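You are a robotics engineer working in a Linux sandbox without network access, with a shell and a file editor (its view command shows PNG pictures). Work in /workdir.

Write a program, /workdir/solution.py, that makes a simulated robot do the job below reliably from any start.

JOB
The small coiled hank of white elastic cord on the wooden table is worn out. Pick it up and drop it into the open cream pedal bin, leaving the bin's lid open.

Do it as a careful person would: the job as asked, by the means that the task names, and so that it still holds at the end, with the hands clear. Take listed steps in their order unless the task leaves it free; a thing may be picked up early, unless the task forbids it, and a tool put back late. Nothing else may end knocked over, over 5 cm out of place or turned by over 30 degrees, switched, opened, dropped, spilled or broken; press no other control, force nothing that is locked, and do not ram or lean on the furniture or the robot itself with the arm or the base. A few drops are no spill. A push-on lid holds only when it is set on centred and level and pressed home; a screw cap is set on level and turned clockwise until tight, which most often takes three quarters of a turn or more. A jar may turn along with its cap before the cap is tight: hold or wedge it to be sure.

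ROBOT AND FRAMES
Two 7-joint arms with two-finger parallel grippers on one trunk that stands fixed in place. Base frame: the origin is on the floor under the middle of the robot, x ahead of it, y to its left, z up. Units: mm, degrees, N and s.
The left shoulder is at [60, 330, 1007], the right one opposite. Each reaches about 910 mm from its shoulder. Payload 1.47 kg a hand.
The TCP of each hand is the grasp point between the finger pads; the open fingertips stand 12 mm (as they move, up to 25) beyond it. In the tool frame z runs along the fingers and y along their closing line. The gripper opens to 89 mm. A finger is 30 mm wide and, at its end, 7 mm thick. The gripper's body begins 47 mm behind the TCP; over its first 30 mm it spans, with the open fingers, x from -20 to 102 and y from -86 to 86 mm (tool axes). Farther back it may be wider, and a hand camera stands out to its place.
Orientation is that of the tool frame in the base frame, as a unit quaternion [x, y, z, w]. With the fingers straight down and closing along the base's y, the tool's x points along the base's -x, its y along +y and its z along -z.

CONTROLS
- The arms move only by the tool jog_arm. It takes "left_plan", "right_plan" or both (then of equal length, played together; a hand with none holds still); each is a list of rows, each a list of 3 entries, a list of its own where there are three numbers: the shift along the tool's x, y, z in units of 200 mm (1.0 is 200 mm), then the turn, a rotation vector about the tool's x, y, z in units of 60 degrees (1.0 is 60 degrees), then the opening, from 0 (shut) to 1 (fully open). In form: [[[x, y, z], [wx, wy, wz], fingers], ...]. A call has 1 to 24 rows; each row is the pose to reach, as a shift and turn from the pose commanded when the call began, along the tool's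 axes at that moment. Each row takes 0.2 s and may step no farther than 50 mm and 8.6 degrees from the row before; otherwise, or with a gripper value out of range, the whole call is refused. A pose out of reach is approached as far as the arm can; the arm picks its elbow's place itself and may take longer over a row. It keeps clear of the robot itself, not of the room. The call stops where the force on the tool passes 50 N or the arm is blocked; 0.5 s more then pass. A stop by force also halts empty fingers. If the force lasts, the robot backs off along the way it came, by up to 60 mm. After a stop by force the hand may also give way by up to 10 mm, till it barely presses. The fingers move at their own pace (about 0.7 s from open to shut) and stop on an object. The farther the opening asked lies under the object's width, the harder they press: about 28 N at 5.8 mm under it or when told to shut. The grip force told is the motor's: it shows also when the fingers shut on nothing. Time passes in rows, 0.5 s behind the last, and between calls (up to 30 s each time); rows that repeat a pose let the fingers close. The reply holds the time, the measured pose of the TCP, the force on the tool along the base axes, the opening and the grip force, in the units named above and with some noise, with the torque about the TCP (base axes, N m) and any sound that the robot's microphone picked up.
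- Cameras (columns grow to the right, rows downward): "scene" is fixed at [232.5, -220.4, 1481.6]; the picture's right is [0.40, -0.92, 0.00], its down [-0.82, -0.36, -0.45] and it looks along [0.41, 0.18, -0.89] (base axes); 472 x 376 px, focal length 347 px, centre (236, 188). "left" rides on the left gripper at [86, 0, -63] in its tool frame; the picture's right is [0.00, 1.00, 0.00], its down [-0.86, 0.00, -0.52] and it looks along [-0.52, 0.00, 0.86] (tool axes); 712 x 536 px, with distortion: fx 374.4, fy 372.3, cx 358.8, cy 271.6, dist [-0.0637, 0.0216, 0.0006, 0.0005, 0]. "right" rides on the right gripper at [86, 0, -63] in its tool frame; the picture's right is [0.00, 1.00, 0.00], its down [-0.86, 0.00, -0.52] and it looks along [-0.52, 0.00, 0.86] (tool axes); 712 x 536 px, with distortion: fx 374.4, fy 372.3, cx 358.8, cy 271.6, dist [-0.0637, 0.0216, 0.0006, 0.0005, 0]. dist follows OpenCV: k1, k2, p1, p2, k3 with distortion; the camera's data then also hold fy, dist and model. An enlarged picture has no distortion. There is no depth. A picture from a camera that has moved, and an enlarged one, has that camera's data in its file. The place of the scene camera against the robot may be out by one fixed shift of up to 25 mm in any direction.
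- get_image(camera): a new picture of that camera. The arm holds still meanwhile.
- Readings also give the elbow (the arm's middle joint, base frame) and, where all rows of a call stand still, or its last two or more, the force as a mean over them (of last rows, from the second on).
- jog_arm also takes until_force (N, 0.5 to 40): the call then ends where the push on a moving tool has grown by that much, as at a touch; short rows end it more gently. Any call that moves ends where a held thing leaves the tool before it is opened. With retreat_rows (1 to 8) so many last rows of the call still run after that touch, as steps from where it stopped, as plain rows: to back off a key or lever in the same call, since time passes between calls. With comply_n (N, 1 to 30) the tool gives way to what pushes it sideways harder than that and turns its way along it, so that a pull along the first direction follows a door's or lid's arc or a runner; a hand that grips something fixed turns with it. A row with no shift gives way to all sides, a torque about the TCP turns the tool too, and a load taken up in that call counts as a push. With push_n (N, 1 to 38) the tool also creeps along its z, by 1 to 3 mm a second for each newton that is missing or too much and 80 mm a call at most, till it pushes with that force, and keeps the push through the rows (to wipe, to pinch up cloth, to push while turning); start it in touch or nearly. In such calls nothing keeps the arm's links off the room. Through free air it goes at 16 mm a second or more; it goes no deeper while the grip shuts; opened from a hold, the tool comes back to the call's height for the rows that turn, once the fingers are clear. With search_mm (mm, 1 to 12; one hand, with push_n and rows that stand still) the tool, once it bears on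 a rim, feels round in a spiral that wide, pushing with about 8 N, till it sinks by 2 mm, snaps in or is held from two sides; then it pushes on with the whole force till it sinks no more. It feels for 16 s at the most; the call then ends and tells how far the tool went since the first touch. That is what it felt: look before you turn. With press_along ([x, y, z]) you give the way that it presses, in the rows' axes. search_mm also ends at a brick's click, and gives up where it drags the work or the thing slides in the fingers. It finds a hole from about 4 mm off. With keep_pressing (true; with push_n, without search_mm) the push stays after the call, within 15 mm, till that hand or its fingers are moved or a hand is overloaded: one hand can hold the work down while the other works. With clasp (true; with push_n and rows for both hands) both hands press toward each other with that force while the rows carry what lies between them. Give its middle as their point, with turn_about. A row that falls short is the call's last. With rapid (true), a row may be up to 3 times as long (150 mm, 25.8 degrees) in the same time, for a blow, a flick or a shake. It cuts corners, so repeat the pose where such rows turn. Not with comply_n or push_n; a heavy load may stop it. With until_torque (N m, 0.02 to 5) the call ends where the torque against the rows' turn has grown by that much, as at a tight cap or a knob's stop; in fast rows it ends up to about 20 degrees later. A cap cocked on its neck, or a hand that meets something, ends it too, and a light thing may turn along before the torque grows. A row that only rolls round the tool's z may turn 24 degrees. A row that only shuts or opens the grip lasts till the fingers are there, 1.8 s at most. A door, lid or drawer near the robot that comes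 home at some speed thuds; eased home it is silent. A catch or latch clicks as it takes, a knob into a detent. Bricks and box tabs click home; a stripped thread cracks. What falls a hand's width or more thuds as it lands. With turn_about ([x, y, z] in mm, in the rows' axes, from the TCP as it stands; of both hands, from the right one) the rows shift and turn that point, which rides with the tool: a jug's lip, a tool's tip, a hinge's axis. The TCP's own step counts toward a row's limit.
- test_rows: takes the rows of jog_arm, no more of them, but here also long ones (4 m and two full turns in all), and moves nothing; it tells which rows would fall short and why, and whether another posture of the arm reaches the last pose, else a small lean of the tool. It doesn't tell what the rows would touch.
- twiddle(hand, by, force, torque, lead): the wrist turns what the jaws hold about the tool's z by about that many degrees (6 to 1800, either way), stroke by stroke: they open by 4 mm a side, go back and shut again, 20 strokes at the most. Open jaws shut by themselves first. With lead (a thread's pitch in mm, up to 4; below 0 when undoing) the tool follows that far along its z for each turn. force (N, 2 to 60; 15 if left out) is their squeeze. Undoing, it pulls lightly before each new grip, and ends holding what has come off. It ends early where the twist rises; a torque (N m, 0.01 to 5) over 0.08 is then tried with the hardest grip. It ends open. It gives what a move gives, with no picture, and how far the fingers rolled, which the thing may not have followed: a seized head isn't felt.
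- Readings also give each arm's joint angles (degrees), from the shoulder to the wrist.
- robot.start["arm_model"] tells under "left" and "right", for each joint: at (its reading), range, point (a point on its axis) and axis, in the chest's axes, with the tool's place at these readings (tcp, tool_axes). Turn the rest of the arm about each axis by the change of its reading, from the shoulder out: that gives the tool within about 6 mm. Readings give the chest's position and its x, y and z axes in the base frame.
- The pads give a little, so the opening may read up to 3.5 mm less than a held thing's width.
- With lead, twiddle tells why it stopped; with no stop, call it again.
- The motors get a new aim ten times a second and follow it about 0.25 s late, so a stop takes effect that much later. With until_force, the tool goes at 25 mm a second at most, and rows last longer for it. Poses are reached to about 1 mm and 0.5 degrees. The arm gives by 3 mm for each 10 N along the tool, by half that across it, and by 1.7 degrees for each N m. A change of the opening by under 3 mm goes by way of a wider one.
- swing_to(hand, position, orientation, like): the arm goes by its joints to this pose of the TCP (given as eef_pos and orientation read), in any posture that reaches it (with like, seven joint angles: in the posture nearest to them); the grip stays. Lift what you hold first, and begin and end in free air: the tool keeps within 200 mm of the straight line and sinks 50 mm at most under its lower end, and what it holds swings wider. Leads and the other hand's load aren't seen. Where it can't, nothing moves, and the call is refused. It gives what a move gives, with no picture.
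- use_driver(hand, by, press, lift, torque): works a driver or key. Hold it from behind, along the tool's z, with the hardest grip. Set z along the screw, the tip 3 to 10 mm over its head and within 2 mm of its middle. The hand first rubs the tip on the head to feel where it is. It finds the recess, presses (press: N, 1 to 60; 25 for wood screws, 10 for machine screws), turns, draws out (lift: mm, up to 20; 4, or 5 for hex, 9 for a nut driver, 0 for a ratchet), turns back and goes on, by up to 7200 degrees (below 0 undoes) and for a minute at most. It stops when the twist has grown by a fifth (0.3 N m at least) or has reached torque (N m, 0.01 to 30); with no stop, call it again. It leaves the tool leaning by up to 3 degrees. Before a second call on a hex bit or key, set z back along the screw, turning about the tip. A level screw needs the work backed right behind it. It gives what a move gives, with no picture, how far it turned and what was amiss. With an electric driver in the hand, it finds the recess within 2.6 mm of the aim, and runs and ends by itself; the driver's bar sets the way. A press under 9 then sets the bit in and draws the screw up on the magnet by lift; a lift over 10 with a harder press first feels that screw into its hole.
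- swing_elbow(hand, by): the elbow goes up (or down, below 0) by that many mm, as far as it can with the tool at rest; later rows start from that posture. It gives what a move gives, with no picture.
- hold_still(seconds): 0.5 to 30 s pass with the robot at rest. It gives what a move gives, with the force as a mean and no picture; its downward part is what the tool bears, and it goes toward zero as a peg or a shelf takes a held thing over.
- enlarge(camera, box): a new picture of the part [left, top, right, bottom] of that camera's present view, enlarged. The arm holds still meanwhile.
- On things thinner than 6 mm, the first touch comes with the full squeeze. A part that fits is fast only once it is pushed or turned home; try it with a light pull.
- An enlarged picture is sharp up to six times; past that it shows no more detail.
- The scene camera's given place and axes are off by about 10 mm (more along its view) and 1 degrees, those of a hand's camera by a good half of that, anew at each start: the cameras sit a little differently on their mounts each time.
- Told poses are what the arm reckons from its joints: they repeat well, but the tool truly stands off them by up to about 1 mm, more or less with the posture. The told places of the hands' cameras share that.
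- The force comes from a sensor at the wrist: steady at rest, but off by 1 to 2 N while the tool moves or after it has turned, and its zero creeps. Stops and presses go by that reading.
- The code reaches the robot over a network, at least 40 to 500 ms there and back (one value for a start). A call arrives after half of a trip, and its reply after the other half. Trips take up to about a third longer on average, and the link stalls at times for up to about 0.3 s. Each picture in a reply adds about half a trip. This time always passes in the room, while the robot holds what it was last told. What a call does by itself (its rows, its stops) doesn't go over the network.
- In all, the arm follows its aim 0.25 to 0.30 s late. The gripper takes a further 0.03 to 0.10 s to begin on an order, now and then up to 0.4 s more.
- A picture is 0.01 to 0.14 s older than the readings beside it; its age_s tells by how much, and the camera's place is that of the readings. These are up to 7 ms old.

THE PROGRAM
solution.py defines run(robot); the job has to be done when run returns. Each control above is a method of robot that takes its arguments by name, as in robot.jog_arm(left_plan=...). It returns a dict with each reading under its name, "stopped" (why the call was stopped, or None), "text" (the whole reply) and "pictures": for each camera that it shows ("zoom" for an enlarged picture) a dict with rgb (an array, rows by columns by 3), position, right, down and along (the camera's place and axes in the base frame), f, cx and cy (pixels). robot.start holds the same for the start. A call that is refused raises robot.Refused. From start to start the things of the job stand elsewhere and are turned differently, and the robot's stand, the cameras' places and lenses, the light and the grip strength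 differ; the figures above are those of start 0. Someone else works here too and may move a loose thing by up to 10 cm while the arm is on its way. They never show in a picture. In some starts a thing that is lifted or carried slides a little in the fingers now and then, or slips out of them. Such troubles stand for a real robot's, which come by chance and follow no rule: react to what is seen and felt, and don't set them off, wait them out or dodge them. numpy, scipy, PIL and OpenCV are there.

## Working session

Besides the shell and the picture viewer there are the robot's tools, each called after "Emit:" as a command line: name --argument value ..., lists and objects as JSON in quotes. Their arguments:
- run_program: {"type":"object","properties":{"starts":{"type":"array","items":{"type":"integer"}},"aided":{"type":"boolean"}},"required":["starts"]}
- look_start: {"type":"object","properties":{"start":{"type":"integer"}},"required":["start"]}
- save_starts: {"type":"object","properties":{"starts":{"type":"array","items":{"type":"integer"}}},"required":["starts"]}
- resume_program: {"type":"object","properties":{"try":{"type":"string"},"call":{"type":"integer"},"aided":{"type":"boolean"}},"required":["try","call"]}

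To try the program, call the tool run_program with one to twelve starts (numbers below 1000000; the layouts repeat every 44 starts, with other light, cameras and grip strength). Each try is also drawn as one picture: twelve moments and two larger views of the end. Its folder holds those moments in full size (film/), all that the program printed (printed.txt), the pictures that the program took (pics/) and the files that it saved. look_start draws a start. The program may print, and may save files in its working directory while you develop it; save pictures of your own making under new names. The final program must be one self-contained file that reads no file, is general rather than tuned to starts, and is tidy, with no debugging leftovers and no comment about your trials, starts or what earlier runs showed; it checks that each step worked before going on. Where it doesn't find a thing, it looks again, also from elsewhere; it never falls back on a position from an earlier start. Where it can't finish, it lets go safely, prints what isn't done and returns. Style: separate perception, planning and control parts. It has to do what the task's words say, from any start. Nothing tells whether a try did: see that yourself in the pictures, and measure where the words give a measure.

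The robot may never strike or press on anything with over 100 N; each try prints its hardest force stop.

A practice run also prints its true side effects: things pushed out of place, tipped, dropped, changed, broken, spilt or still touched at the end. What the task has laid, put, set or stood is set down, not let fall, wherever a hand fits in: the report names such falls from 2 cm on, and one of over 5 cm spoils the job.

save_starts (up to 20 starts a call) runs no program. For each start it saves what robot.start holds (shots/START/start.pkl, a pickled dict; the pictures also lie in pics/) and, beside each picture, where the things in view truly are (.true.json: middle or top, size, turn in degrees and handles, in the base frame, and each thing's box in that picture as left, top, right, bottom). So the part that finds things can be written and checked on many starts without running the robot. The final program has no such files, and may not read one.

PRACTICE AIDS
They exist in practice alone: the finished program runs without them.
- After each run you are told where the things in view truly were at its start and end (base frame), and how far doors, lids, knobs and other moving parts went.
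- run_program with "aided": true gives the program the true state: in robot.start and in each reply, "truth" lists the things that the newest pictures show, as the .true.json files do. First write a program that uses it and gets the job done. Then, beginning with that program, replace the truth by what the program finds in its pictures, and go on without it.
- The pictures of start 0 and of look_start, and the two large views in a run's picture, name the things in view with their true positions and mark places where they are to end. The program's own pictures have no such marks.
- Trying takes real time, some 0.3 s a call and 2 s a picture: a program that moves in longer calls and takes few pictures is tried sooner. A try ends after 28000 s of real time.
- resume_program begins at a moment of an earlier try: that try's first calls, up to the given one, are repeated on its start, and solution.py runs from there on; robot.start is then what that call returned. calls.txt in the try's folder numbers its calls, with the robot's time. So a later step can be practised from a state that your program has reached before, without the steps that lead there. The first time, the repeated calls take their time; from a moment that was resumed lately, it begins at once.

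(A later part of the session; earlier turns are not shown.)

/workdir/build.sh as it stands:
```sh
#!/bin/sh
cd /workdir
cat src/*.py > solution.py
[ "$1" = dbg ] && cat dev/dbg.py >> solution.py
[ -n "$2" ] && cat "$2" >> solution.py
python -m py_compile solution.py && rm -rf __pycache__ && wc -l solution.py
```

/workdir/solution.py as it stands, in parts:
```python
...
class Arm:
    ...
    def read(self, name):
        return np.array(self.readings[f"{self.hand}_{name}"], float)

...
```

```bash
cd /workdir && cat src/0_head.py src/r_arm.py src/s_job.py
```

```text
"""Pick up the hank of elastic cord and drop it into the open pedal bin.

Perception finds the hank, the bin and the relief of the room in the pictures. Planning chooses the
hand, the grasp and the way to the bin. Control moves the arms and checks every step.
Lengths are in mm and angles in degrees, in the robot's base frame unless said otherwise.
"""
from dataclasses import dataclass, replace
from functools import partial
from itertools import product

import cv2
import numpy as np
from scipy import ndimage
from scipy.spatial import cKDTree
from scipy.spatial.transform import Rotation

# The hank lying flat, about its middle: a loop and a cut tail, tied by a pink band.
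HANK_OUTLINE = np.array([
    (-14.6, -6.1), (-2.5, -11.9), (-2.9, -6.7), (-2.2, 0.5), (2.5, -2.9), (7.9, -4.6), (10.6, -3.7), (14.6, 4.6),
    (13.0, 8.0), (8.9, 10.6), (4.0, 11.9), (-0.8, 10.9), (-2.8, 7.7), (-5.3, 6.2), (-5.3, 3.5), (-9.8, 1.1)])
HANK_BAND = np.array([-2.5, 3.8])
HANK_THICKNESS = 7.0
LEAST_SCORES = np.array([(0.1, 0.58), (0.2, 0.45), (0.36, 0.37)])  # of the outline's fit, by the band's strength
TAIL_NORMAL = 62.0  # closing along this direction lays one pad flat on the cut tail

BIN_RADIUS = 125.0
BIN_HEIGHT = 345.0
BIN_BOTTOM = 25.0
LID_OFFSET = 148.0  # from the bin's axis to the middle of the upright lid
LID_LEVEL = 474.0
USUAL_TABLE_HEIGHT = 750.0  # only aims the first look

SHOULDERS = {"left": np.array([60.0, 330.0, 1007.0]), "right": np.array([60.0, -330.0, 1007.0])}
SIDES = {"left": 1, "right": -1}
FULL_GAP = 88.9
OPEN_GAP = 55.0
FINGER_WIDTH = 30.0
TIP_OPEN = 22.3  # fingertips beyond the TCP at OPEN_GAP
TIP_SHUT = 25.4  # and when shut on the hank
UP = np.array([0.0, 0.0, 1.0])


# ------------------------------------------------------------------------------------------------ geometry

def wrap(angle, period=360.0):
    return (angle + period / 2) % period - period / 2


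def level(angle):
    """Horizontal unit vectors at these angles from the x axis."""
    angle = np.radians(angle)
    return np.stack([np.cos(angle), np.sin(angle), np.zeros_like(angle)], -1)


def bearing(origin, target):
    offset = np.asarray(target) - origin
    return np.degrees(np.arctan2(offset[..., 1], offset[..., 0]))


def span(a, b):
    """Horizontal distance."""
    return np.linalg.norm(np.asarray(a)[..., :2] - np.asarray(b)[..., :2], axis=-1)


def at_height(point, z):
    return np.array([point[0], point[1], z], float)


def tip_beyond(gap):
    """How far the fingertips stand beyond the TCP at this gap."""
    return np.interp(gap, (25, OPEN_GAP, 71, FULL_GAP), (TIP_SHUT, TIP_OPEN, 18.5, 12.3))


def level_grid(centre, half, step):
    """A square of points on the level of `centre`, with x along the columns and y along the rows."""
    offsets = np.arange(-round(half / step), round(half / step) + 1) * step
    x, y = np.meshgrid(centre[0] + offsets, centre[1] + offsets)
    return np.stack([x, y, np.full(x.shape, float(centre[2]))], -1)


@dataclass
class Frame:
    """An origin and its axes, as columns; that of a tool has the TCP as its origin."""
    origin: np.ndarray
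    axes: np.ndarray

    @property
    def inverse(self):
        return Frame(-self.origin @ self.axes, self.axes.T)

    def carry(self, points):
        return self.origin + np.asarray(points, float) @ self.axes.T

    def then(self, inner):
        return Frame(self.carry(inner.origin), self.axes @ inner.axes)


@dataclass
class Pose:
    """A tool pose, or an array of them.

    The fingers end at `tip` when shut and lean from straight down by `tilt` toward `heading`. Without a `roll` about
    their own direction they close along a level line and the camera is on the side of the heading.
    """
    tip: np.ndarray
    heading: float
    tilt: float
    roll: float = 0.0

    @property
    def axes(self):
        ahead, tilt, roll = level(self.heading), np.radians(self.tilt)[..., None], np.radians(self.roll)
        x, z = ahead * np.cos(tilt) + UP * np.sin(tilt), ahead * np.sin(tilt) - UP * np.cos(tilt)
        x = x * np.cos(roll) + np.cross(z, x) * np.sin(roll)
        return np.stack([x, np.cross(z, x), z], -1)

    @property
    def frame(self):
        return Frame(self.tip - TIP_SHUT * self.axes[..., 2], self.axes)

    def raised(self, by):
        return replace(self, tip=self.tip + by * UP)

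    def withdrawn(self, by):
        """The pose this far back along the fingers."""
        return replace(self, tip=self.tip - by * self.axes[..., 2])


# ------------------------------------------------------------------------------------------------- control

FIRM_GRIP = 6.0  # N
GRIP_STIFFNESS = 3.3  # N for each mm that the asked gap lies under the hank's width
SLACK_GRIP = 1.0
GRAZING_FORCE = 0.6
FLAT_GRIP_GAP = HANK_THICKNESS / 2  # asked of pads that hold the hank by its flat sides
SETTLING_TIME = 1.2
MOST_ROWS = 24  # of one call
ROW_LENGTH = 47.0


class Halt(Exception):
    """The job can't go on; the message says why."""


def enlarged(robot, camera, view, points):
    """A view of the part of a camera's present view that shows these points, at most six times enlarged."""
    pixels = view.project(points).reshape(-1, 2)
    half = view.size / 2 * np.clip((np.ptp(pixels, axis=0) / view.size).max(), 1 / 6, 1)
    middle = np.clip((pixels.min(0) + pixels.max(0)) / 2, half, view.size - half)
    reply = robot.enlarge(camera=camera, box=[int(edge) for edge in (*(middle - half), *(middle + half))])
    return View(reply["pictures"]["zoom"], view.tool, view.gap, view.shift)


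def jog(robot, ways, **options):
    """Take each of these arms through its frames in one call, and tell whether all arrived."""
    try:
        readings = robot.jog_arm(**{f"{arm.hand}_plan": arm.rows(frames) for arm, frames in ways.items()}, **options)
    except robot.Refused:
        return False
    return all([arm.arrived(readings, frames[-1]) for arm, frames in ways.items()])


def follow_together(robot, ways, stride=ROW_LENGTH, **options):
    """Take each of these arms through its poses so that all end at the same time, and tell whether they arrived."""
    steps = in_step(*([arm.aim, *(pose.frame for pose in paced([arm.pose, *poses], stride))]
                      for arm, poses in ways.items()))
    calls = [slice(max(end - MOST_ROWS, 1), end) for end in reversed(range(len(steps[0]), 1, -MOST_ROWS))]
    return all(jog(robot, {arm: frames[call] for arm, frames in zip(ways, steps)}, **options) for call in calls)


class Arm:
    """One arm with its gripper and camera."""

    def __init__(self, robot, hand):
        self.robot, self.hand, self.readings = robot, hand, robot.start
        self.aim, self.asked_gap = self.frame, OPEN_GAP
        camera = View(robot.start["pictures"][hand]).frame
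        self.tool_in_camera = camera.inverse.then(self.frame)
        self.camera_shift, self.finger_views = np.zeros(3), []

    def read(self, name):
        return np.array(self.readings[f"{self.hand}_{name}"], float)

    @property
    def frame(self):
        return Frame(self.read("eef_pos"), Rotation.from_quat(self.read("orientation")).as_matrix())

    @property
    def pose(self):
        """The pose that the arm aims at; for a hand that points down, the last joint tells the turn of its heading."""
        (upward, across, along), tip = self.aim.axes.T, self.aim.carry((0, 0, TIP_SHUT))
        rough = bearing(SHOULDERS[self.hand], self.aim.origin)
        if along[2] > -0.2:
            roll = np.degrees(np.arctan2(-across[2], upward[2]))
            return Pose(tip, rough + wrap(bearing(0, along) - rough), np.degrees(np.arccos(-along[2])), roll)
        rough += SIDES[self.hand] * self.read("joint angles")[6]
        heading = rough + wrap(bearing(0, across) + 90 - rough)
        return Pose(tip, heading, np.degrees(np.arctan2(along @ level(heading), -along[2])))

    def arrived(self, readings, aim):
        """Take in the outcome of a move and tell whether it reached its aim."""
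        self.readings = readings
        arrived = not readings["stopped"] and np.linalg.norm(self.frame.origin - aim.origin) < 10
        self.aim = aim if arrived else self.frame
        return arrived

    def rows(self, frames):
        steps = [self.aim.inverse.then(frame) for frame in frames]
        return [[(step.origin / 200).tolist(), (Rotation.from_matrix(step.axes).as_rotvec(degrees=True) / 60).tolist(),
                 self.asked_gap / FULL_GAP] for step in steps]

    def _jog(self, frames):
        return jog(self.robot, {self: frames})

    def settle(self):
        """Let the arm come to rest; later moves are reckoned from where it really is."""
        self.readings = self.robot.hold_still(seconds=SETTLING_TIME)
        self.aim = self.frame

    def follow(self, poses, **options):
        """Move through the poses and tell whether the last one was reached."""
        return follow_together(self.robot, {self: poses}, **options)

    def go_on(self, poses, **options):
        """Move through those of the poses that are still to come."""
        return self.follow(split_way(poses, self.pose)[1], **options)

    def go_back(self, poses):
        """Move back through those of the poses that were passed."""
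        return self.follow(split_way(poses, self.pose)[0])

    def swing(self, pose):
        """Go through free air to the pose, in an elbow-up posture; small changes can also be made row by row."""
        frame = pose.frame
        try:
            readings = self.robot.swing_to(hand=self.hand, position=frame.origin.tolist(),
                                           orientation=Rotation.from_matrix(frame.axes).as_quat().tolist(),
                                           like=posture(self.hand, pose).tolist())
        except self.robot.Refused:
            return not pose.roll and self.follow([pose])
        return self.arrived(readings, frame)

    def rise(self, terrain=None):
        """Go up to the height where the hand is clear of everything."""
        pose = self.pose
        if pose.tip[2] < LOOK_HEIGHT - 20 and not self.follow(plan_rise(self.hand, pose, terrain)):
            raise Halt(f"the {self.hand} hand can't get clear")

    def park(self, terrain=None):
        """Take the hand out of the other one's way and out of the scene camera's view."""
        parked = parking_pose(self.hand)
        if np.linalg.norm(self.pose.tip - parked.tip) > 20:
            self.rise(terrain)
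            if not self.swing(parked):
                raise Halt(f"the {self.hand} hand can't be parked")
        if self.asked_gap != OPEN_GAP:
            self.set_gap(OPEN_GAP)

    def touch_down(self):
        """Sink gently from about the carrying height; return the height of the ground that is felt, or None."""
        self.follow([self.pose.raised(-CARRY_HEIGHT - 24)], stride=3.0, until_force=3)
        if not self.readings["stopped"]:
            return None
        return self.frame.carry((-FINGER_WIDTH / 2, 0, tip_beyond(self.read("finger_gap"))))[2]

    def set_gap(self, gap):
        self.asked_gap = float(gap)
        self._jog([self.aim] * 3)

    def _graze(self, free):
        """Sink in small steps until the fingertips barely touch; `free` is the upward force that is read in the air."""
        for step, most in ((-0.4, 16), (0.3, 6)):
            for _ in range(most):
                if (self.read("force")[2] - free > GRAZING_FORCE) == (step < 0):
                    break
                self._jog([self.pose.raised(step).frame] * 3)

    def pinch(self, pose, width):
        """From a pose just off the ground, seat something about this wide between the pads and grip it firmly."""
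        self.follow([pose])
        self.settle()
        self.follow([pose])
        self.set_gap(width + 10)
        free, gap = self.read("force")[2], width - 1.5
        self._graze(free)
        for _ in range(16):
            self.set_gap(gap + 4)  # small steps would be lost in the gripper's play
            self.set_gap(gap)
            force = self.read("grip_force")
            if self.read("force")[2] - free > 4 * GRAZING_FORCE:
                self.follow([self.pose.raised(0.4)])
            elif force > FIRM_GRIP:
                return True
            gap += np.clip((force - FIRM_GRIP - 1) / GRIP_STIFFNESS, -1.2, 0)
            if self.read("finger_gap") < np.clip(width - 5, 15.5, 21):
                break
        return False

    def let_go(self):
        """Open the fingers; a level hand first rolls, so that what lies on its lower pad falls."""
        if self.pose.roll and self.holds():
            self.follow([tipped(self.pose)])
        self.set_gap(OPEN_GAP)

    def set_down(self):
        """Leave what the hand still holds on the table below it; it ends where it was, with open fingers."""
        above = self.pose
        if self.holds() and not above.roll:
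            self.touch_down()
        self.let_go()
        self.follow([above])

    def holds(self):
        """Whether something is between the pads; a slack grip is read a second time."""
        if self.read("grip_force") < SLACK_GRIP:
            self._jog([self.aim] * 2)
        return self.read("grip_force") >= SLACK_GRIP

    def look(self, at_rest=True):
        """A picture from the hand's camera, whose place is corrected by the opened fingers that it shows."""
        if at_rest:
            self.settle()
        view = View(self.robot.get_image(camera=self.hand)["pictures"][self.hand], gap=self.read("finger_gap"))
        view.tool = view.frame.then(self.tool_in_camera)
        if abs(view.gap - OPEN_GAP) < 1:
            self.finger_views = self.finger_views[-2:] + [view]
            shift = mounting_error(self.finger_views)
            self.camera_shift = self.camera_shift if shift is None else shift
        view.shift = self.camera_shift
        return view


class Job:
    """The steps of the job, each one checked, and what has been learnt about the room."""
    MOST_ATTEMPTS = 20
    MOST_MISSES = 2  # at one place, before the hank is nudged

    def __init__(self, robot):
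        self.robot = robot
        self.arms = {hand: Arm(robot, hand) for hand in SHOULDERS}
        self.clouds, self.terrain, self.bin = {}, None, None
        self.first_scene, self.empty_bin = None, None  # views that later ones are compared with
        self.table_height = USUAL_TABLE_HEIGHT
        self.hand, self.place = None, None  # the hand whose turn it is, and where the hank is expected
        self.misses, self.failed_trays, self.relays = [], [], 0

    def do(self):
        for arm in self.arms.values():
            arm.set_gap(OPEN_GAP)
            arm.rise()
        for _ in range(self.MOST_ATTEMPTS):
            hank, plan = self.choose_plan()
            if hank is None or self.attempt(hank, plan):
                return
            self.park(but=self.hand)
        raise Halt("the hank could not be held all the way to the bin")

    def choose_plan(self):
        """The hank and a plan for it, after a fresh look at the whole room if need be; neither if it is in the bin."""
        for afresh in (False, True):
            if afresh or self.bin is None:
                self.clouds, self.terrain = {}, None
                self.find_bin()
            hank = self.look_for_hank()
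            if hank is None:
                return None, None
            self.terrain = Terrain(self.clouds.values(), self.bin, self.table_height)
            missed = [pose for lie, pose in self.misses if lie.lies_as(hank, 10)]
            for tight_spot in (None, hank.centre):
                self.terrain.tight_spot = tight_spot
                plan = plan_job(hank, self.terrain, self.hand, missed, self.failed_trays, self.relays)
                if plan:
                    return hank, plan
        raise Halt("neither hand has a free way to the hank and on to the bin")

    def attempt(self, hank, plan):
        """Carry out the plan as far as it works; tell whether the hank ended in the bin."""
        if plan.hand != self.hand:
            self.survey(plan.hand, hank.centre)
        arm, self.hand = self.arms[plan.hand], plan.hand
        misses_here = sum(span(lie.centre, hank.centre) < 12 for lie, _ in self.misses)
        if misses_here >= self.MOST_MISSES and self.nudge(arm, hank):
            self.misses.clear()
            return False
        sighted, taker = self.reach_for(arm, hank, plan.poses[0]), self.arms[other(arm.hand)]
        if sighted and plan.handover and not self.stand_by(taker, plan.handover):
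            return False
        if not (sighted and self.pick_up(arm, sighted, plan.poses[0], plan.poses[0].tip[2] - hank.ground)):
            self.misses.append((hank, plan.poses[0]))
            return False
        if plan.handover:
            return self.hand_over(arm, taker, plan) and self.deliver(taker, plan.handover.carry)
        if plan.next_hand is None:
            return self.deliver(arm, plan.poses)
        self.relay(arm, plan)
        return False

    def finish(self):
        for arm in self.arms.values():
            if arm.holds():
                arm.set_down()
        self.park()

    def park(self, but=None):
        for hand, arm in self.arms.items():
            if hand != but:
                arm.park(self.terrain)

    def scene(self):
        return View(self.robot.get_image(camera="scene")["pictures"]["scene"])

    def survey(self, hand, target):
        """Take a stereo pair from above the target; return its last view and its surface points."""
        self.park(but=hand)
        arm, (first_pose, second_pose) = self.arms[hand], stereo_poses(hand, target)
        arm.rise(self.terrain)
        if not arm.swing(first_pose):
            raise Halt(f"the {hand} hand was stopped on its way to look")
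        first = arm.look()
        if not arm.follow([second_pose]):
            raise Halt(f"the {hand} hand was stopped while it looked")
        second = arm.look()
        first.shift = second.shift
        points = stereo_points(first, second)
        self.clouds[(hand, *np.round(target[:2] / 100))] = points  # a new look at a place replaces the old one
        return second, points

    def find_bin(self):
        """Check from above what looks like the bin to the scene camera, then search the whole floor ahead."""
        self.park()
        self.first_scene = self.scene()
        for place in bin_mouths(self.first_scene, WORK_MIDDLE, WORK_RADIUS, 0.3)[:3] + SEARCH_PLACES:
            for _ in range(2):
                view, points = self.survey(nearest_hand(place), place)
                found = (confirm_bin(mouth, points) for mouth in bin_mouths(view, place, 400, 0.5))
                self.bin = next(filter(None, found), None)
                if self.bin is None:
                    break
                if span(self.bin.centre, place) < 100:
                    self.empty_bin = self.look_into_bin()
                    return
                place = self.bin.centre
        raise Halt("the open bin was not found")

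    def likely_places(self):
        """Where to look for the hank and with which hand, in turn; ends early if it shows in the bin."""
        if self.place is not None:
            yield self.hand, self.place
            if self.shows_in_bin():
                return
        self.park()
        scene = self.scene()
        for spot, _ in pink_spots(scene, at_height(WORK_MIDDLE, self.table_height), WORK_RADIUS, 6, 0.03):
            hank = find_hank(enlarged(self.robot, "scene", scene, spot), spot, 40)
            if hank:
                yield nearest_hand(hank.centre), hank.centre
        for place in SEARCH_PLACES:
            yield nearest_hand(place), place
        raise Halt("the hank was found neither on the table nor in the bin")

    def look_for_hank(self):
        """The hank, with a hand standing above it, or None if it already lies in the bin."""
        for hand, place in self.likely_places():
            hank = self.survey_hank(hand, at_height(place, self.table_height))
            if hank and span(hank.centre, place) > 100:
                hank = self.survey_hank(hand, hank.centre)
            if hank:
                if self.terrain is None:
                    self.survey(hand, 0.6 * hank.centre + 0.2 * (SHOULDERS[hand] + self.bin.centre))
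                self.hand, self.place = hand, hank.centre
                return hank
        return None

    def survey_hank(self, hand, place):
        """The hank near this place, or None; the first look at it also measures the table's height."""
        view, points = self.survey(hand, place)
        if self.terrain is not None:
            return hank_on_ground(view, levelled(points, self.table_height), place)
        hank = hank_on_ground(view, points, place)
        if hank:
            self.table_height = table_level(points, hank)
        return hank

    @staticmethod
    def sight(arm, hank, height, tolerance):
        """The hank as the hand's camera shows it from close by, or None if it no longer lies as it did."""
        again = find_hank(arm.look(), at_height(hank.centre, height), 40)
        return again if again and again.lies_as(hank, tolerance) else None

    def reach_for(self, arm, hank, start):
        """Hover above the hank in the orientation of `start`; return it as it shows from there, or None."""
        above = grasp_pose(hank, start.heading, start.tilt).raised(CARRY_HEIGHT)
        way = plan_travel(arm.hand, arm.pose, above, self.terrain)
        return self.sight(arm, hank, hank.centre[2], 25) if way and arm.follow(way) else None

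    def stand_by(self, taker, handover):
        """Bring the wide open hand close, so that the hank need not wait for it; tell whether it got there."""
        taker.set_gap(FULL_GAP)
        if taker.swing(handover.entry) and taker.follow(handover.approach[:1], stride=CAREFUL_STRIDE):
            return True
        self.failed_trays.append(handover.approach[-1])
        return False

    def pick_up(self, arm, hank, start, lift):
        """Grasp the hank in the orientation of `start` and lift it; on failure the hand ends open, over the table."""
        above, expected_ground = grasp_pose(hank, start.heading, start.tilt).raised(CARRY_HEIGHT), hank.ground
        ground = arm.touch_down() if arm.follow([above]) else None
        if ground is not None and (hank := self.sight(arm, hank, ground + HANK_THICKNESS / 2, 14)):
            grasp = grasp_pose(hank, start.heading, start.tilt)
            above = grasp.raised(CARRY_HEIGHT)
            if arm.pinch(grasp, hank.width(start.heading + 90)):
                self.table_height += ground - expected_ground
                if arm.follow([grasp.raised(lift)]) and arm.holds():
                    return True
        arm.set_gap(OPEN_GAP)
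        arm.follow([above])
        return False

    def nudge(self, arm, hank):
        """Push the hank off whatever it leans on, so that it lies flat; tell whether the fingers could get at it."""
        sweep = plan_nudge(arm.hand, hank, self.terrain)
        way = sweep and plan_travel(arm.hand, arm.pose, sweep[0].raised(CARRY_HEIGHT), self.terrain)
        if not (way and arm.follow(way)):
            return False
        arm.set_gap(4)
        if arm.touch_down() is not None and arm.follow([arm.pose.raised(GROUND_CLEARANCE)]):
            arm.follow([replace(sweep[1], tip=at_height(sweep[1].tip, arm.pose.tip[2]))], stride=4.0, until_force=4)
        arm.follow([arm.pose.raised(CARRY_HEIGHT)])
        arm.set_gap(OPEN_GAP)
        return True

    def relay(self, arm, plan):
        """Lay the hank where the next hand can take it."""
        if not arm.go_on(plan.poses):
            arm.go_back(plan.poses)
        arm.set_down()
        self.hand, self.place, self.relays = plan.next_hand, arm.pose.tip, self.relays + 1

    def hand_over(self, giver, taker, plan):
        """Lay the hank on the taker's lower pad, then grip it there by its flat sides; tell whether that holds."""
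        giving, approach = plan.poses[-1], plan.handover.approach
        arrived = follow_together(self.robot, {giver: plan.poses[1:], taker: approach[1:]})
        may_lie_on_pad = not giver.holds() and span(taker.pose.tip, approach[-1].tip) < 30
        if not (arrived or may_lie_on_pad):
            taker.go_back(approach)
            giver.go_back(plan.poses)
            if giver.holds():
                self.failed_trays.append(approach[-1])
            giver.set_down()
            return False
        giver.set_gap(giver.read("finger_gap") + 10)
        giver.follow([giving.withdrawn(20)])
        taker.follow([plan.handover.shutting], stride=15.0)
        taker.set_gap(FLAT_GRIP_GAP)
        giver.follow([giver.pose.raised(110)])
        giver.set_gap(OPEN_GAP)
        giver.park(self.terrain)
        self.place = giving.tip
        if taker.holds():
            return True
        self.failed_trays.append(approach[-1])
        return False

    def deliver(self, arm, poses):
        """Let the hank go low over the bin's mouth, or else put it back; tell whether it shows in the bin."""
        if self.bin_is_in_place():
            arm.go_on(poses, stride=CAREFUL_STRIDE if arm.pose.roll else ROW_LENGTH)
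        tip = arm.pose.tip
        if span(tip, poses[-1].tip) < 20 and tip[2] < poses[-1].tip[2] + 100:
            arm.let_go()
        kept = arm.holds()
        arm.go_back(poses)
        arm.set_down()
        if kept:
            self.bin = None
            self.failed_trays += [pose for pose in poses[:1] if pose.roll]
        return not kept and self.shows_in_bin()

    def bin_is_in_place(self):
        """False if the scene camera shows the mouth well away from where it showed it before."""
        before, now = (bin_mouths(view, self.bin.centre, 150, 0.5) for view in (self.first_scene, self.scene()))
        return not (before and now) or span(before[0], now[0]) < 40

    def bin_bottom(self, arm):
        return enlarged(self.robot, arm.hand, arm.look(), level_grid(self.bin.bottom, BIN_RADIUS, BIN_RADIUS))

    def look_into_bin(self):
        hand = nearest_hand(self.bin.centre)
        self.survey(hand, self.bin.centre)
        return self.bin_bottom(self.arms[hand])

    def shows_in_bin(self):
        """Whether the hank shows from above, by its band or, if the pedal's bar hides that, by its white cord."""
        view = self.look_into_bin()
        self.empty_bin.shift = view.shift
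        return band_shows_in(self.bin, view) or cord_has_come_into(self.bin, self.empty_bin, view)


def run(robot):
    job = Job(robot)
    try:
        job.do()
        print("Done: the hank lies in the bin.")
    except (Halt, robot.Refused) as reason:
        print(f"Not done: putting the hank into the bin, because {reason}.")
    try:
        job.finish()
    except (Halt, robot.Refused) as reason:
        print(f"Not done: parking the hands, because {reason}.")
```

```bash
cd /workdir && cat src/p_plan.py
```

```text
# ------------------------------------------------------------------------------------------------ planning

WRIST_BEHIND_TIP = 272.0
WRIST_OFFSET = 76.0  # of the wrist joint from the tool's axis
WRIST_REACH = (230.0, 647.0)  # from the shoulder
UPPER_ARM, FOREARM = 297.7, 351.2
FOREARM_CRANK = 12.75  # its last part runs this much steeper than the line from the elbow
MOST_TWIST = 125.0  # of the heading against the arm's own direction

# Spheres round the hand, with a margin: middle from the fingertips along the tool's axes, and radius.
FINGER_SPHERE = ((0, 0, -25), 35)
HAND_SPHERES = [((0, 30, -75), 40), ((0, -30, -75), 40), ((86, 0, -91), 55), ((50, 0, -125), 55),
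                ((0, 0, -135), 65), ((0, 0, -205), 85), ((0, 0, -WRIST_BEHIND_TIP), 85)]
# Round wrist and forearm: middle from the wrist joint toward the shoulder and outward, and radius.
WRIST_SPHERES = [(0, 0, 90), (0, 55, 80), (80, 55, 75), (80, 0, 85), (160, 25, 90), (240, 0, 90)]

HEADINGS, TILTS = np.meshgrid(np.arange(-204, 205, 6.0), np.arange(-30, 56, 5.0), indexing="ij")
TURN_COSTS = 0.004 * np.hypot(*(np.indices((3, 3)) - 1))
# How poorly the hank sits between the pads, by the angle of their closing line from the tail's normal.
SEAT_COSTS = np.array([(-90, 3.4), (-75, 4.2), (-60, 4.2), (-44, 2.6), (-28, 1.0), (-12, 0.15), (0, 0.0), (12, 0.3),
                       (30, 1.3), (45, 2.6), (58, 2.1), (76, 2.1), (90, 3.4)])
# How far behind the hank's outermost points the lowest corner of the pads is set, by their tilt.
CORNER_LEADS = np.array([(0, 12.0), (5, 7.0), (15, 3.5), (30, 1.5), (55, -1.0)])
# How poor it is to let the hank go at this height: it should land softly.
FALL_COSTS = np.array([(380, 0.0), (520, 0.15), (615, 0.6), (650, 2.0), (700, 5.0), (800, 8.0)])
# How poor it is to hand it over this far inside the table's edge, over which it might bounce.
BRINK_COSTS = np.array([(0, 2.0), (30, 1.3), (60, 0.75), (100, 0.3), (170, 0.0)])
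WORTH_SEEKING = 0.4  # a search ends when it can't gain more than this
RELAY_COST = 1.0
DIRECT_COST = 4.0  # of crossing the floor with the hank merely pinched by its rim
NEVER = 1e6

STRIDE = 44.0
CAREFUL_STRIDE = 30.0
GROUND_CLEARANCE = 1.5  # of the fingertips before they feel for the ground
CARRY_HEIGHT = 45.0  # and while they hover or carry
LOW_CARRY_HEIGHT = 30.0  # where the way is free: the shorter a fall, the less the hank bounces
LOOK_HEIGHT = 1075.0  # of the fingertips, above all that stands in the room
LOWEST_RELEASE = BIN_HEIGHT + 35

TRAY_HEADINGS = np.arange(-132, 133, 6.0)
SEAT_HEIGHT = 70.0  # of the pad that the hank is laid on, above the table
SEAT_DEPTH = 18.0  # of the hank's middle behind the end of that pad
GIVING_HEIGHT = 14.5  # of the hank's middle above that pad when it is let go
GIVING_TILT = -30.0  # leans the giving hand away from the other one's upper finger
TIPPING_ROLL = 170.0  # of a level hand whose pads stand about upright

WORK_MIDDLE, WORK_RADIUS = np.array([650.0, 0.0, 0.0]), 800.0
SEARCH_PLACES = [np.array([x, y, 0.0]) for y in (150, -250, 550) for x in (750, 450)]


@dataclass
class Handover:
    """One hand lays the hank on the lower pad of the other, which is held level like a tray.

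    Between level pads it stays put even when it slides, so it crosses the floor safely.
    """
    entry: Pose  # where the taking hand swings in
    approach: list  # from where it stands by to the tray pose; it ends in step with the giving hand's poses
    shutting: Pose  # where it shuts, clear of the giving hand
    carry: list  # from the tray pose to low over the bin


@dataclass
class Plan:
    """Poses from above the hank to the handover, to above a spot on the table for a relay, or to low over the bin."""
    hand: str
    poses: list
    cost: float
    next_hand: str = None
    handover: Handover = None


def unit(vectors):
    return vectors / np.linalg.norm(vectors, axis=-1, keepdims=True)


def cheapest(costs):
    return np.unravel_index(costs.argmin(), costs.shape)


def wrist_joint(hand, pose):
    """Its place, and the direction along its axis in which the forearm bulges."""
    along, behind = pose.axes[..., 2], pose.withdrawn(WRIST_BEHIND_TIP).tip
    axis = unit(np.cross(along, SHOULDERS[hand] - behind))
    return behind + WRIST_OFFSET * np.cross(axis, along), SIDES[hand] * axis


def stretch(hand, pose):
    return np.linalg.norm(wrist_joint(hand, pose)[0] - SHOULDERS[hand], axis=-1)


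def in_reach(hand, pose, spare=0.0):
    length, twist = stretch(hand, pose), np.abs(pose.heading - bearing(SHOULDERS[hand], pose.tip))
    return (length > WRIST_REACH[0]) & (length < WRIST_REACH[1] - spare) & (twist < MOST_TWIST)


def hand_spheres(pose, touching=False):
    """Middles and radii of the spheres round the hand; `touching` leaves the fingers out."""
    axes = pose.axes
    return [(pose.tip + axes @ middle, radius) for middle, radius in HAND_SPHERES + [FINGER_SPHERE] * (not touching)]


def open_hand_sphere(pose):
    return pose.withdrawn(75).tip, 90


def hangs_free(hand, pose, terrain, touching=False):
    """Whether the arm reaches this downward pose with its hand and forearm off the room."""
    wrist, outward = wrist_joint(hand, pose)
    inward = unit(SHOULDERS[hand] - wrist)
    spheres = [(wrist + back * inward + aside * outward, radius) for back, aside, radius in WRIST_SPHERES]
    return in_reach(hand, pose) & terrain.clears(spheres + hand_spheres(pose, touching))


def forearm_axis(hand, wrist, crank=FOREARM_CRANK):
    """The direction in which the forearm runs to the wrist joint when the elbow is up."""
    offset = wrist - SHOULDERS[hand]
    length = np.linalg.norm(offset, axis=-1, keepdims=True)
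    bend = np.arccos(((FOREARM ** 2 + length ** 2 - UPPER_ARM ** 2) / (2 * FOREARM * length)).clip(-1, 1))
    pitch = np.arcsin(offset[..., 2:] / length) - bend - np.radians(crank)
    return level(bearing(SHOULDERS[hand], wrist)) * np.cos(pitch) + UP * np.sin(pitch)


def forearm_spheres(hand, wrist, radius=100):
    axis = forearm_axis(hand, wrist)
    return [(wrist - back * axis, radius) for back in (0, 80, 160, 240)]


def arm_spheres(hand, wrist):
    """Spheres round the whole arm, from the wrist joint to the shoulder."""
    elbow = wrist - FOREARM * forearm_axis(hand, wrist, crank=0)
    return forearm_spheres(hand, wrist) + [(centre, 100) for centre in np.linspace(elbow, SHOULDERS[hand], 4)]


def level_wrist(hand, pose):
    """The wrist joint of an arm whose hand points level, with the forearm coming down on it from above."""
    along, behind = pose.axes[..., 2], pose.withdrawn(WRIST_BEHIND_TIP).tip
    wrist = behind + WRIST_OFFSET * UP
    for _ in range(3):
        wrist = behind + WRIST_OFFSET * np.cross(unit(np.cross(forearm_axis(hand, wrist), along)), along)
    return wrist


def level_cost(hand, pose, terrain):
    """Nothing where the arm holds this level pose with room to spare, little where it just can, else NEVER."""
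    wrist, shoulder = level_wrist(hand, pose), SHOULDERS[hand]
    length, aside = np.linalg.norm(wrist - shoulder, axis=-1), np.abs(wrap(pose.heading - bearing(shoulder, wrist)))
    possible = (length > WRIST_REACH[0]) & (length < WRIST_REACH[1] - 20) & (span(wrist, shoulder) > 160)
    possible &= (aside > 25) & (aside < 115) & (span(wrist, SHOULDERS[other(hand)]) > 220)
    possible &= terrain.clears(hand_spheres(pose) + forearm_spheres(hand, wrist))
    return np.where(possible, 0.4 * ~terrain.clears(forearm_spheres(hand, wrist, 140)), NEVER)


def posture(hand, pose):
    """Rough joint angles for the pose, with the elbow up."""
    side = SIDES[hand]
    if not pose.roll:
        direction = bearing(SHOULDERS[hand], pose.frame.origin)
        return np.array([-side * direction, 15, 0, 105, 0, 55, side * wrap(pose.heading - direction)])
    direction = bearing(SHOULDERS[hand], level_wrist(hand, pose))
    inward = np.sign(-side * wrap(pose.heading - direction))
    return np.array([-side * direction, 0, 0, 130, 130 * inward, 60, side * pose.roll + 25 * inward])


def whole_arm(hand, pose):
    """Spheres round the hand and its arm; a level hand is taken to be wide open."""
    if pose.roll:
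        return [open_hand_sphere(pose), *hand_spheres(pose), *arm_spheres(hand, level_wrist(hand, pose))]
    return hand_spheres(pose) + arm_spheres(hand, wrist_joint(hand, pose)[0])


def gap_between(these, those):
    """The least distance between two sets of spheres."""
    return np.min([np.linalg.norm(a - b, axis=-1) - r - s for (a, r), (b, s) in product(these, those)], axis=0)


def strides(*corners):
    """Points along straight legs between the corners, at most one stride apart."""
    points = [corners[0]]
    for a, b in zip(corners, corners[1:]):
        points += list(np.linspace(a, b, int(np.ceil(np.linalg.norm(b - a) / STRIDE - 1e-6)) + 1)[1:])
    return points


def paced(poses, stride):
    """The poses after the first, filled in so that no step is longer than the stride or turns too far."""
    steps = []
    for a, b in zip(poses, poses[1:]):
        angles = np.array([(pose.heading, pose.tilt, pose.roll) for pose in (a, b)])
        length, turn = np.linalg.norm(b.frame.origin - a.frame.origin), np.linalg.norm(angles[1] - angles[0])
        for share in np.linspace(0, 1, int(max(length / stride, turn / 7.9)) + 2)[1:]:
            steps.append(Pose(a.tip + share * (b.tip - a.tip), *(angles[0] + share * (angles[1] - angles[0]))))
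    return steps


def in_step(*ways):
    """The ways, drawn out at their starts so that they end together."""
    return [way[:1] * (max(map(len, ways)) - len(way)) + way for way in ways]


def stacked(poses):
    """One array of poses, which share their roll."""
    return Pose(*map(np.array, zip(*((pose.tip, pose.heading, pose.tilt) for pose in poses))), poses[0].roll)


def cost_off(heading, tilt):
    """A cost for every orientation that grows with its difference from the given one."""
    return np.hypot(HEADINGS - heading, TILTS - tilt)


def plan_course(hand, tips, terrain, start_costs, end_costs, wait_costs):
    """The cheapest way to turn the tool while its tip passes through these points: poses and cost, or (None, NEVER).

    `end_costs[i]` is the cost of ending at point i in each orientation, `wait_costs[i]` that of turning there.
    """
    def after_turn(costs):
        return ndimage.grey_erosion(costs, structure=-TURN_COSTS, mode="constant", cval=NEVER)

    to_go = [np.full(HEADINGS.shape, NEVER)] * (len(tips) + 1)
    for i in reversed(range(len(tips))):
        barred = NEVER * ~hangs_free(hand, Pose(tips[i], HEADINGS, TILTS), terrain)
        cost, last = np.maximum(np.minimum(end_costs[i], after_turn(to_go[i + 1])), barred), None
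        while not np.array_equal(cost, last):
            cost, last = np.maximum(np.minimum(cost, after_turn(cost) + wait_costs[i]), barred), cost
        to_go[i] = cost
    totals = start_costs + to_go[0]
    if totals.min() >= NEVER:
        return None, NEVER
    i, (row, column), poses = 0, cheapest(totals), []
    while True:
        poses.append(Pose(tips[i], HEADINGS[row, column], TILTS[row, column]))
        if np.broadcast_to(end_costs[i], totals.shape)[row, column] <= to_go[i][row, column]:
            return poses, float(totals.min())
        options = np.array([np.pad(cost, 1, constant_values=NEVER)[row:row + 3, column:column + 3] + TURN_COSTS
                            for cost in (to_go[i] + wait_costs[i], to_go[i + 1])])
        advance, down, right = cheapest(options)
        i, row, column = i + advance, row + down - 1, column + right - 1


def plan_travel(hand, start, goal, terrain):
    """Poses that take the hand from one pose to another, going up and down at the lower end as steeply as it can."""
    low, high = sorted((start.tip, goal.tip), key=lambda tip: tip[2])
    for share in (0.7, 0.35, 0.0):
        tips = strides(start.tip, low + share * (high[2] - low[2]) * UP, goal.tip)
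        end_costs = [NEVER] * (len(tips) - 1) + [cost_off(goal.heading, goal.tilt)]
        start_costs = cost_off(start.heading, start.tilt)
        poses, cost = plan_course(hand, tips, terrain, start_costs, end_costs, [0.02] * len(tips))
        if cost < 25:
            return poses[1:-1] + [goal]
    return None


def split_way(poses, here):
    """The poses that were passed on the way here, last first, and those that are still to come."""
    marks = np.array([pose.frame.carry((100, 0, 0)) for pose in [here, *poses]])  # off the axis, so that turns count
    nearest = np.linalg.norm(marks[1:] - marks[0], axis=1).argmin()
    return poses[nearest::-1], poses[nearest + 1:]


def other(hand):
    return next(name for name in SHOULDERS if name != hand)


def nearest_hand(place):
    return min(SHOULDERS, key=lambda hand: span(SHOULDERS[hand], place))


def parking_pose(hand):
    return Pose(np.array([330.0, 600.0 * SIDES[hand], LOOK_HEIGHT]), 45.0 * SIDES[hand], 0.0)


def overhead_pose(hand, target):
    """A pose from which the hand camera looks straight down, as nearly above the target as the arm reaches."""
    heading = bearing(SHOULDERS[hand], target)
    distances = np.arange(max(span(SHOULDERS[hand], target) - 50, 340), 250, -10)
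    tips = (at_height(SHOULDERS[hand] + distance * level(heading), LOOK_HEIGHT) for distance in distances)
    return next(pose for pose in (Pose(tip, heading, 30.0) for tip in tips) if in_reach(hand, pose, spare=44))


def stereo_poses(hand, target):
    pose = overhead_pose(hand, target)
    return [replace(pose, tip=pose.tip + aside * level(pose.heading + 90)) for aside in (30, -30)]


def plan_rise(hand, start, terrain):
    """Poses up to the look height: round what is known to stand there, else straight up and within reach."""
    if start.roll:
        return [replace(start, tip=at_height(start.tip, LOOK_HEIGHT))]
    way = terrain and plan_travel(hand, start, overhead_pose(hand, start.tip), terrain)
    shoulder = SHOULDERS[hand]
    top = shoulder + min(span(shoulder, start.tip), 480) * level(bearing(shoulder, start.tip))
    return way or [replace(start, tip=at_height(top, LOOK_HEIGHT))]


def grasp_pose(hank, heading, tilt):
    """The pose just clear of the ground in which the lowest parts of the pads face the hank's outermost points."""
    ahead, across = level(heading), level(heading + 90)
    outline = hank.outline - hank.centre
    along, depth = ahead @ outline.T, across @ outline.T
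    middle = (depth.max(-1) + depth.min(-1)) / 2
    weights = [np.exp(side * depth / 0.7) for side in (1, -1)]
    contact = sum((weight * along).sum(-1) / weight.sum(-1) for weight in weights) / 2
    corner = contact - np.interp(tilt, *CORNER_LEADS.T)
    pose = Pose(at_height(hank.centre, hank.ground + GROUND_CLEARANCE), heading, tilt)
    offset = middle[..., None] * across + corner[..., None] * ahead + FINGER_WIDTH / 2 * pose.axes[..., 0]
    return replace(pose, tip=pose.tip + offset)


def footing_cost(poses, hank, terrain):
    """How badly the ends of the open fingers would stand on something beside the hank, or off the table."""
    ends = np.array([poses.tip + poses.axes @ (x, y, 0) for x in np.linspace(-18, 18, 7) for y in (-38, -26, 26, 38)])
    steps = np.interp(hank.relief(ends), (4.5, 8, 100), (0, 13, 105))  # low relief is noise; steps get a margin
    overlap = (steps - (ends[..., 2] - hank.ground).clip(min=0)).max(0)
    return 0.4 * overlap.clip(0, 15) + 0.3 * (terrain.top[terrain.index(ends)] < hank.ground - 20).mean(0)


def grasp_costs(hand, hank, terrain, missed=()):
    """For each orientation: how poorly the pads would hold the hank, NEVER where the hand can't get there."""
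    poses = grasp_pose(hank, HEADINGS, TILTS)
    off_tail = wrap(hank.side * (HEADINGS + 90 - hank.yaw) - TAIL_NORMAL, 180)
    costs = np.interp(off_tail, *SEAT_COSTS.T) + footing_cost(poses, hank, terrain)
    costs += 0.7 * (TILTS / 30) ** 2 + np.abs(HEADINGS - bearing(SHOULDERS[hand], hank.centre)) / 500
    for miss in missed:
        costs += (np.abs(wrap(HEADINGS - miss.heading, 180)) < 9) + 0.3 * (np.abs(TILTS - miss.tilt) < 8)
    costs += np.interp(stretch(hand, poses) - WRIST_REACH[1], (-10, 0), (0, 0.5))
    return np.where((TILTS >= 0) & hangs_free(hand, poses, terrain, touching=True), costs, NEVER)


def plan_nudge(hand, hank, terrain):
    """The poses behind and beyond the hank between which the fingers push it toward open table, or None."""
    directions = np.arange(0, 360, 15.0)
    room = terrain.depth_in(terrain.bare)[terrain.index(hank.centre + 60 * level(directions))]
    direction, middle = directions[room.argmax()], grasp_pose(hank, HEADINGS, TILTS)
    ends = [replace(middle, tip=middle.tip + by * level(direction)) for by in (-28, 22)]
    possible = np.all([hangs_free(hand, end, terrain, touching=True) for end in ends], axis=0)
    if room.max() < 25 or not possible.any():
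        return None
    costs = np.abs(TILTS) + np.abs(wrap(HEADINGS + 90 - direction, 180)) / 3
    best = cheapest(np.where(possible, costs, NEVER))
    return [Pose(end.tip[best], HEADINGS[best], TILTS[best]) for end in ends]


def safest_way(start, goal, terrain):
    """Points at the height of `start` along which a slip does the least harm, and the cost of turning at each."""
    risk = terrain.slip_risk()
    options = np.vstack([terrain.cells[terrain.depth_in(terrain.table) >= terrain.BRINK], start])
    shares = np.linspace(0, 1, 30)[:, None, None]
    totals = sum(risk[terrain.index(end + shares * (options - end))].mean(0) * span(options, end)
                 for end in (start, goal))
    corner = options[(totals + 2 * STRIDE * risk[terrain.index(options)]).argmin()]
    tips = strides(start, at_height(corner, start[2]), at_height(goal, start[2]))
    return tips, [0.01 + 0.2 * risk[terrain.index(tip)] for tip in tips]


def drop_points(bin_):
    return np.vstack([bin_.centre, bin_.centre + 45 * level(np.arange(0, 360, 60.0))])


def release_cost(tip, bin_):
    return np.interp(tip[..., 2], *FALL_COSTS.T) + span(tip, bin_.centre) / 150


def tipped(pose, share=1.0):
    """The level pose rolled, camera downward, until the pads stand upright, or part of that way."""
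    return replace(pose, roll=pose.roll + share * (np.copysign(TIPPING_ROLL, pose.roll) - pose.roll))


def plan_carry(hand, start, terrain):
    """The best way for a level hand to rise, run to above the bin and sink low: poses and cost, or (None, NEVER)."""
    shares, best = np.linspace(0, 1, 20)[:, None, None], (None, NEVER)
    for lift in (0, 100, 200):
        top = start.raised(lift)
        over = np.array([[at_height(drop, top.tip[2])] for drop in drop_points(terrain.bin)])
        run = replace(top, tip=top.tip + shares[..., None] * (over - top.tip),
                      heading=top.heading + shares * (TRAY_HEADINGS - top.heading))
        sinks = np.arange(0, top.tip[2] - LOWEST_RELEASE, 25)
        ends = replace(top, tip=over - sinks[:, None, None, None] * UP, heading=TRAY_HEADINGS)
        costs = np.max([level_cost(hand, tipped(ends, share), terrain) for share in (0.5, 1)], axis=0)
        costs += level_cost(hand, run, terrain).max(0) + np.maximum.accumulate(level_cost(hand, ends, terrain))
        costs += release_cost(ends.tip, terrain.bin) + np.abs(TRAY_HEADINGS - top.heading) / 600 + lift / 300
        if costs.min() < best[1]:
            sink, drop, turn = cheapest(costs)
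            arrival = replace(top, tip=over[drop, 0], heading=TRAY_HEADINGS[turn])
            best = [start] * (lift > 0) + [top, arrival, arrival.raised(-sinks[sink])], float(costs.min())
    return best


def tray_poses(seat, heading, roll):
    """The level pose in which the lower pad of the wide open hand lies under this point, and one a little behind."""
    tip = seat + (TIP_SHUT - tip_beyond(FULL_GAP) + SEAT_DEPTH) * level(heading) + FULL_GAP / 2 * UP
    tray = Pose(tip, heading, 90.0, roll)
    return tray, tray.withdrawn(70)


def giving_points(hand, heading, terrain):
    """The points above the table where the hand can lay the hank on a tray that has this heading."""
    seats = terrain.cells[terrain.table] + SEAT_HEIGHT * UP
    seats = seats[in_reach(hand, Pose(seats + GIVING_HEIGHT * UP, heading, 0.0))]
    giving = Pose(seats + GIVING_HEIGHT * UP, heading, GIVING_TILT)
    return seats[in_reach(hand, giving, spare=8) & hangs_free(hand, giving, terrain)]


def handover_sites(taker, hank, terrain, failed):
    """For each way of holding the tray, the best point for it: cost, point and poses.

    It lies near the hank and well on the table, where both arms are clear of the room and of each other, and is
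    unlike the tray poses that have failed.
    """
    giver, margin = other(taker), terrain.depth_in(terrain.table)
    for heading, roll in product(TRAY_HEADINGS, (90.0, -90.0)):
        seats = giving_points(giver, heading, terrain)
        if not len(seats):
            continue
        giving_arm = arm_spheres(giver, wrist_joint(giver, Pose(seats + GIVING_HEIGHT * UP, heading, GIVING_TILT))[0])
        costs = span(seats, hank.centre) / 900 + np.interp(margin[terrain.index(seats)], *BRINK_COSTS.T)
        costs += sum(2.0 * (span(seats, tray.tip) < 120) for tray in failed if abs(tray.heading - heading) < 20)
        troubles = []
        for pose in tray_poses(seats, heading, roll):
            gap = gap_between(giving_arm, hand_spheres(pose) + arm_spheres(taker, level_wrist(taker, pose)))
            crowded = np.where(gap > 0, (40 - gap).clip(0) / 100, NEVER)
            troubles.append(level_cost(taker, pose, terrain) + crowded + ~terrain.clears([open_hand_sphere(pose)]))
        costs += np.max(troubles, axis=0)
        if costs.min() < NEVER:
            seat = seats[costs.argmin()]
            yield costs.min(), seat, tray_poses(seat, heading, roll)


def plan_giving(hand, hank, grasps, terrain, seat, heading):
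    """The poses from above the hank to where it is let go onto the tray, and their cost; or (None, NEVER)."""
    courses = []
    for height, extra_cost in ((LOW_CARRY_HEIGHT, 0.0), (CARRY_HEIGHT, 0.25)):
        tips, wait_costs = safest_way(at_height(hank.centre, hank.ground + height), seat, terrain)
        climb = strides(tips[-1], tips[-1] + 15 * UP, seat + 2 * GIVING_HEIGHT * UP)[1:]
        wait_costs += [wait_costs[-1] + (tip[2] - tips[-1][2]) / 600 for tip in climb]
        end_costs = [NEVER] * (len(wait_costs) - 1) + [NEVER * (cost_off(heading, GIVING_TILT) > 0)]
        courses.append(plan_course(hand, tips + climb, terrain, grasps + extra_cost, end_costs, wait_costs))
    poses, cost = min(courses, key=lambda course: course[1])
    if poses:
        grasp = grasp_pose(hank, poses[0].heading, poses[0].tilt)
        held = poses[-1].axes @ ((hank.centre - grasp.tip) @ grasp.axes)
        giving = replace(poses[-1], tip=seat + GIVING_HEIGHT * UP - held)
        poses[-1:] = [giving.withdrawn(17)] * 3 + [giving]  # the pad comes under it meanwhile
    return poses, cost


def plan_taking(taker, giving, tray, shutting, carry, terrain):
    """The taker's part, or None. It stands by as near as it can, on its way to the bin or else straight behind."""
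    slide = [tray, *paced([tray, shutting], CAREFUL_STRIDE)]
    carry, retreat = (slide + paced(way, STRIDE) for way in (carry, [shutting, shutting.withdrawn(260)]))
    for way, last in product((carry, retreat), range(len(slide), len(slide) + 9)):
        approach = way[last::-1] + [tray]
        entry = replace(approach[0], tip=at_height(approach[0].tip, LOOK_HEIGHT))
        apart = in_step(giving[:1] + giving[:-5], approach[:-5])  # before the hands meet
        giving_arm, taking_arm = map(whole_arm, (other(taker), taker), map(stacked, apart))
        gaps = [*gap_between(giving_arm, taking_arm), gap_between(giving_arm, whole_arm(taker, entry))[0]]
        if min(gaps) > 10 and level_cost(taker, stacked([entry, *approach]), terrain).max() < NEVER:
            return Handover(entry, approach, shutting, carry)
    return None


def plan_handover(giver, hank, grasps, terrain, failed=()):
    """The best way for one hand to pick the hank up and give it to the other, which takes it to the bin."""
    taker, best, to_beat = other(giver), None, NEVER
    for cost, seat, (tray, shutting) in sorted(handover_sites(taker, hank, terrain, failed), key=lambda site: site[0]):
        if cost + grasps.min() + WORTH_SEEKING > to_beat:
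            break
        carry, carry_cost = plan_carry(taker, shutting, terrain)
        if cost + carry_cost + grasps.min() >= to_beat:
            continue
        giving, giving_cost = plan_giving(giver, hank, grasps, terrain, seat, tray.heading)
        cost += carry_cost + giving_cost
        if cost < to_beat and (handover := plan_taking(taker, giving, tray, shutting, carry, terrain)):
            best, to_beat = Plan(giver, giving, cost, taker, handover), cost
    return best


def plan_direct(hand, hank, grasps, terrain):
    """The best way for one hand to take the hank to the bin all by itself."""
    start, plans = at_height(hank.centre, hank.ground + CARRY_HEIGHT), []
    for drop in drop_points(terrain.bin):
        tips, wait_costs = safest_way(start, drop, terrain)
        descent = strides(tips[-1], at_height(drop, LOWEST_RELEASE))[1:]
        end_costs = [NEVER] * len(tips) + [release_cost(tip, terrain.bin) for tip in descent]
        poses, cost = plan_course(hand, tips + descent, terrain, grasps, end_costs, wait_costs + [0.05] * len(descent))
        plans.append(poses and Plan(hand, poses, DIRECT_COST + cost))
    return best_of(plans)


def plan_relay(hand, hank, grasps, terrain, next_hand):
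    """The best way to lay the hank on bare table, where the next hand can take it well and hand it over."""
    room, margin = terrain.depth_in(terrain.bare), terrain.depth_in(terrain.table)
    spots, cramped = terrain.cells[room > 50], ((90 - room).clip(0) + 3 * (terrain.BRINK - margin).clip(0))[room > 50]
    if not len(spots):
        return None
    reach_costs = sum(span(spots, SHOULDERS[name]).clip(min=limit) for name, limit in ((next_hand, 600), (hand, 720)))
    spot, first = spots[(reach_costs + 0.3 * span(spots, hank.centre) + cramped).argmin()], cheapest(grasps)
    facing = bearing(SHOULDERS[next_hand], spot)
    moved = Hank(at_height(spot, hank.centre[2]), facing + 90 - hank.side * TAIL_NORMAL, hank.side)
    tips, wait_costs = safest_way(at_height(hank.centre, hank.ground + CARRY_HEIGHT), spot, terrain)
    askew = np.abs(wrap(hank.yaw + HEADINGS - HEADINGS[first] - moved.yaw, 180))
    end_costs = [NEVER] * (len(tips) - 1) + [askew / 60 + np.abs(TILTS - TILTS[first]) / 10]
    start_costs = np.where(grasps == grasps[first], grasps, NEVER)
    poses, cost = plan_course(hand, tips, terrain, start_costs, end_costs, wait_costs)
    onward = poses and plan_handover(next_hand, moved, grasp_costs(next_hand, moved, terrain), terrain)
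    return onward and Plan(hand, poses, RELAY_COST + cost + onward.cost, next_hand)


def best_of(plans):
    return min(filter(None, plans), key=lambda plan: plan.cost, default=None)


def plan_job(hank, terrain, ready_hand, missed, failed, relays):
    """The best plan for the hank as it lies, or None.

    The hand that is already there is preferred. Missed grasps, failed trays and relays count against their like.
    """
    grasps = {hand: grasp_costs(hand, hank, terrain, missed) + 0.15 * (hand != ready_hand) for hand in SHOULDERS}
    planners = [(partial(plan_handover, failed=failed), 0.0, 0.5 * len(failed)), (plan_direct, DIRECT_COST, 0.0)]
    planners += [(partial(plan_relay, next_hand=name), RELAY_COST, 1.5 * (relays + len(failed))) for name in SHOULDERS]
    best = None
    for (planner, least_cost, penalty), hand in product(planners, sorted(grasps, key=lambda name: grasps[name].min())):
        if grasps[hand].min() + least_cost + penalty < (best.cost if best else NEVER):
            best = best_of([best, planner(hand, hank, grasps[hand] + penalty, terrain)])
    return best
```

```bash
cd /workdir && cp -r src dev/src_v14 && ./build.sh dbg && python -c "import ast;ast.parse(open('solution.py').read())"
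```

```text
1597 solution.py
```

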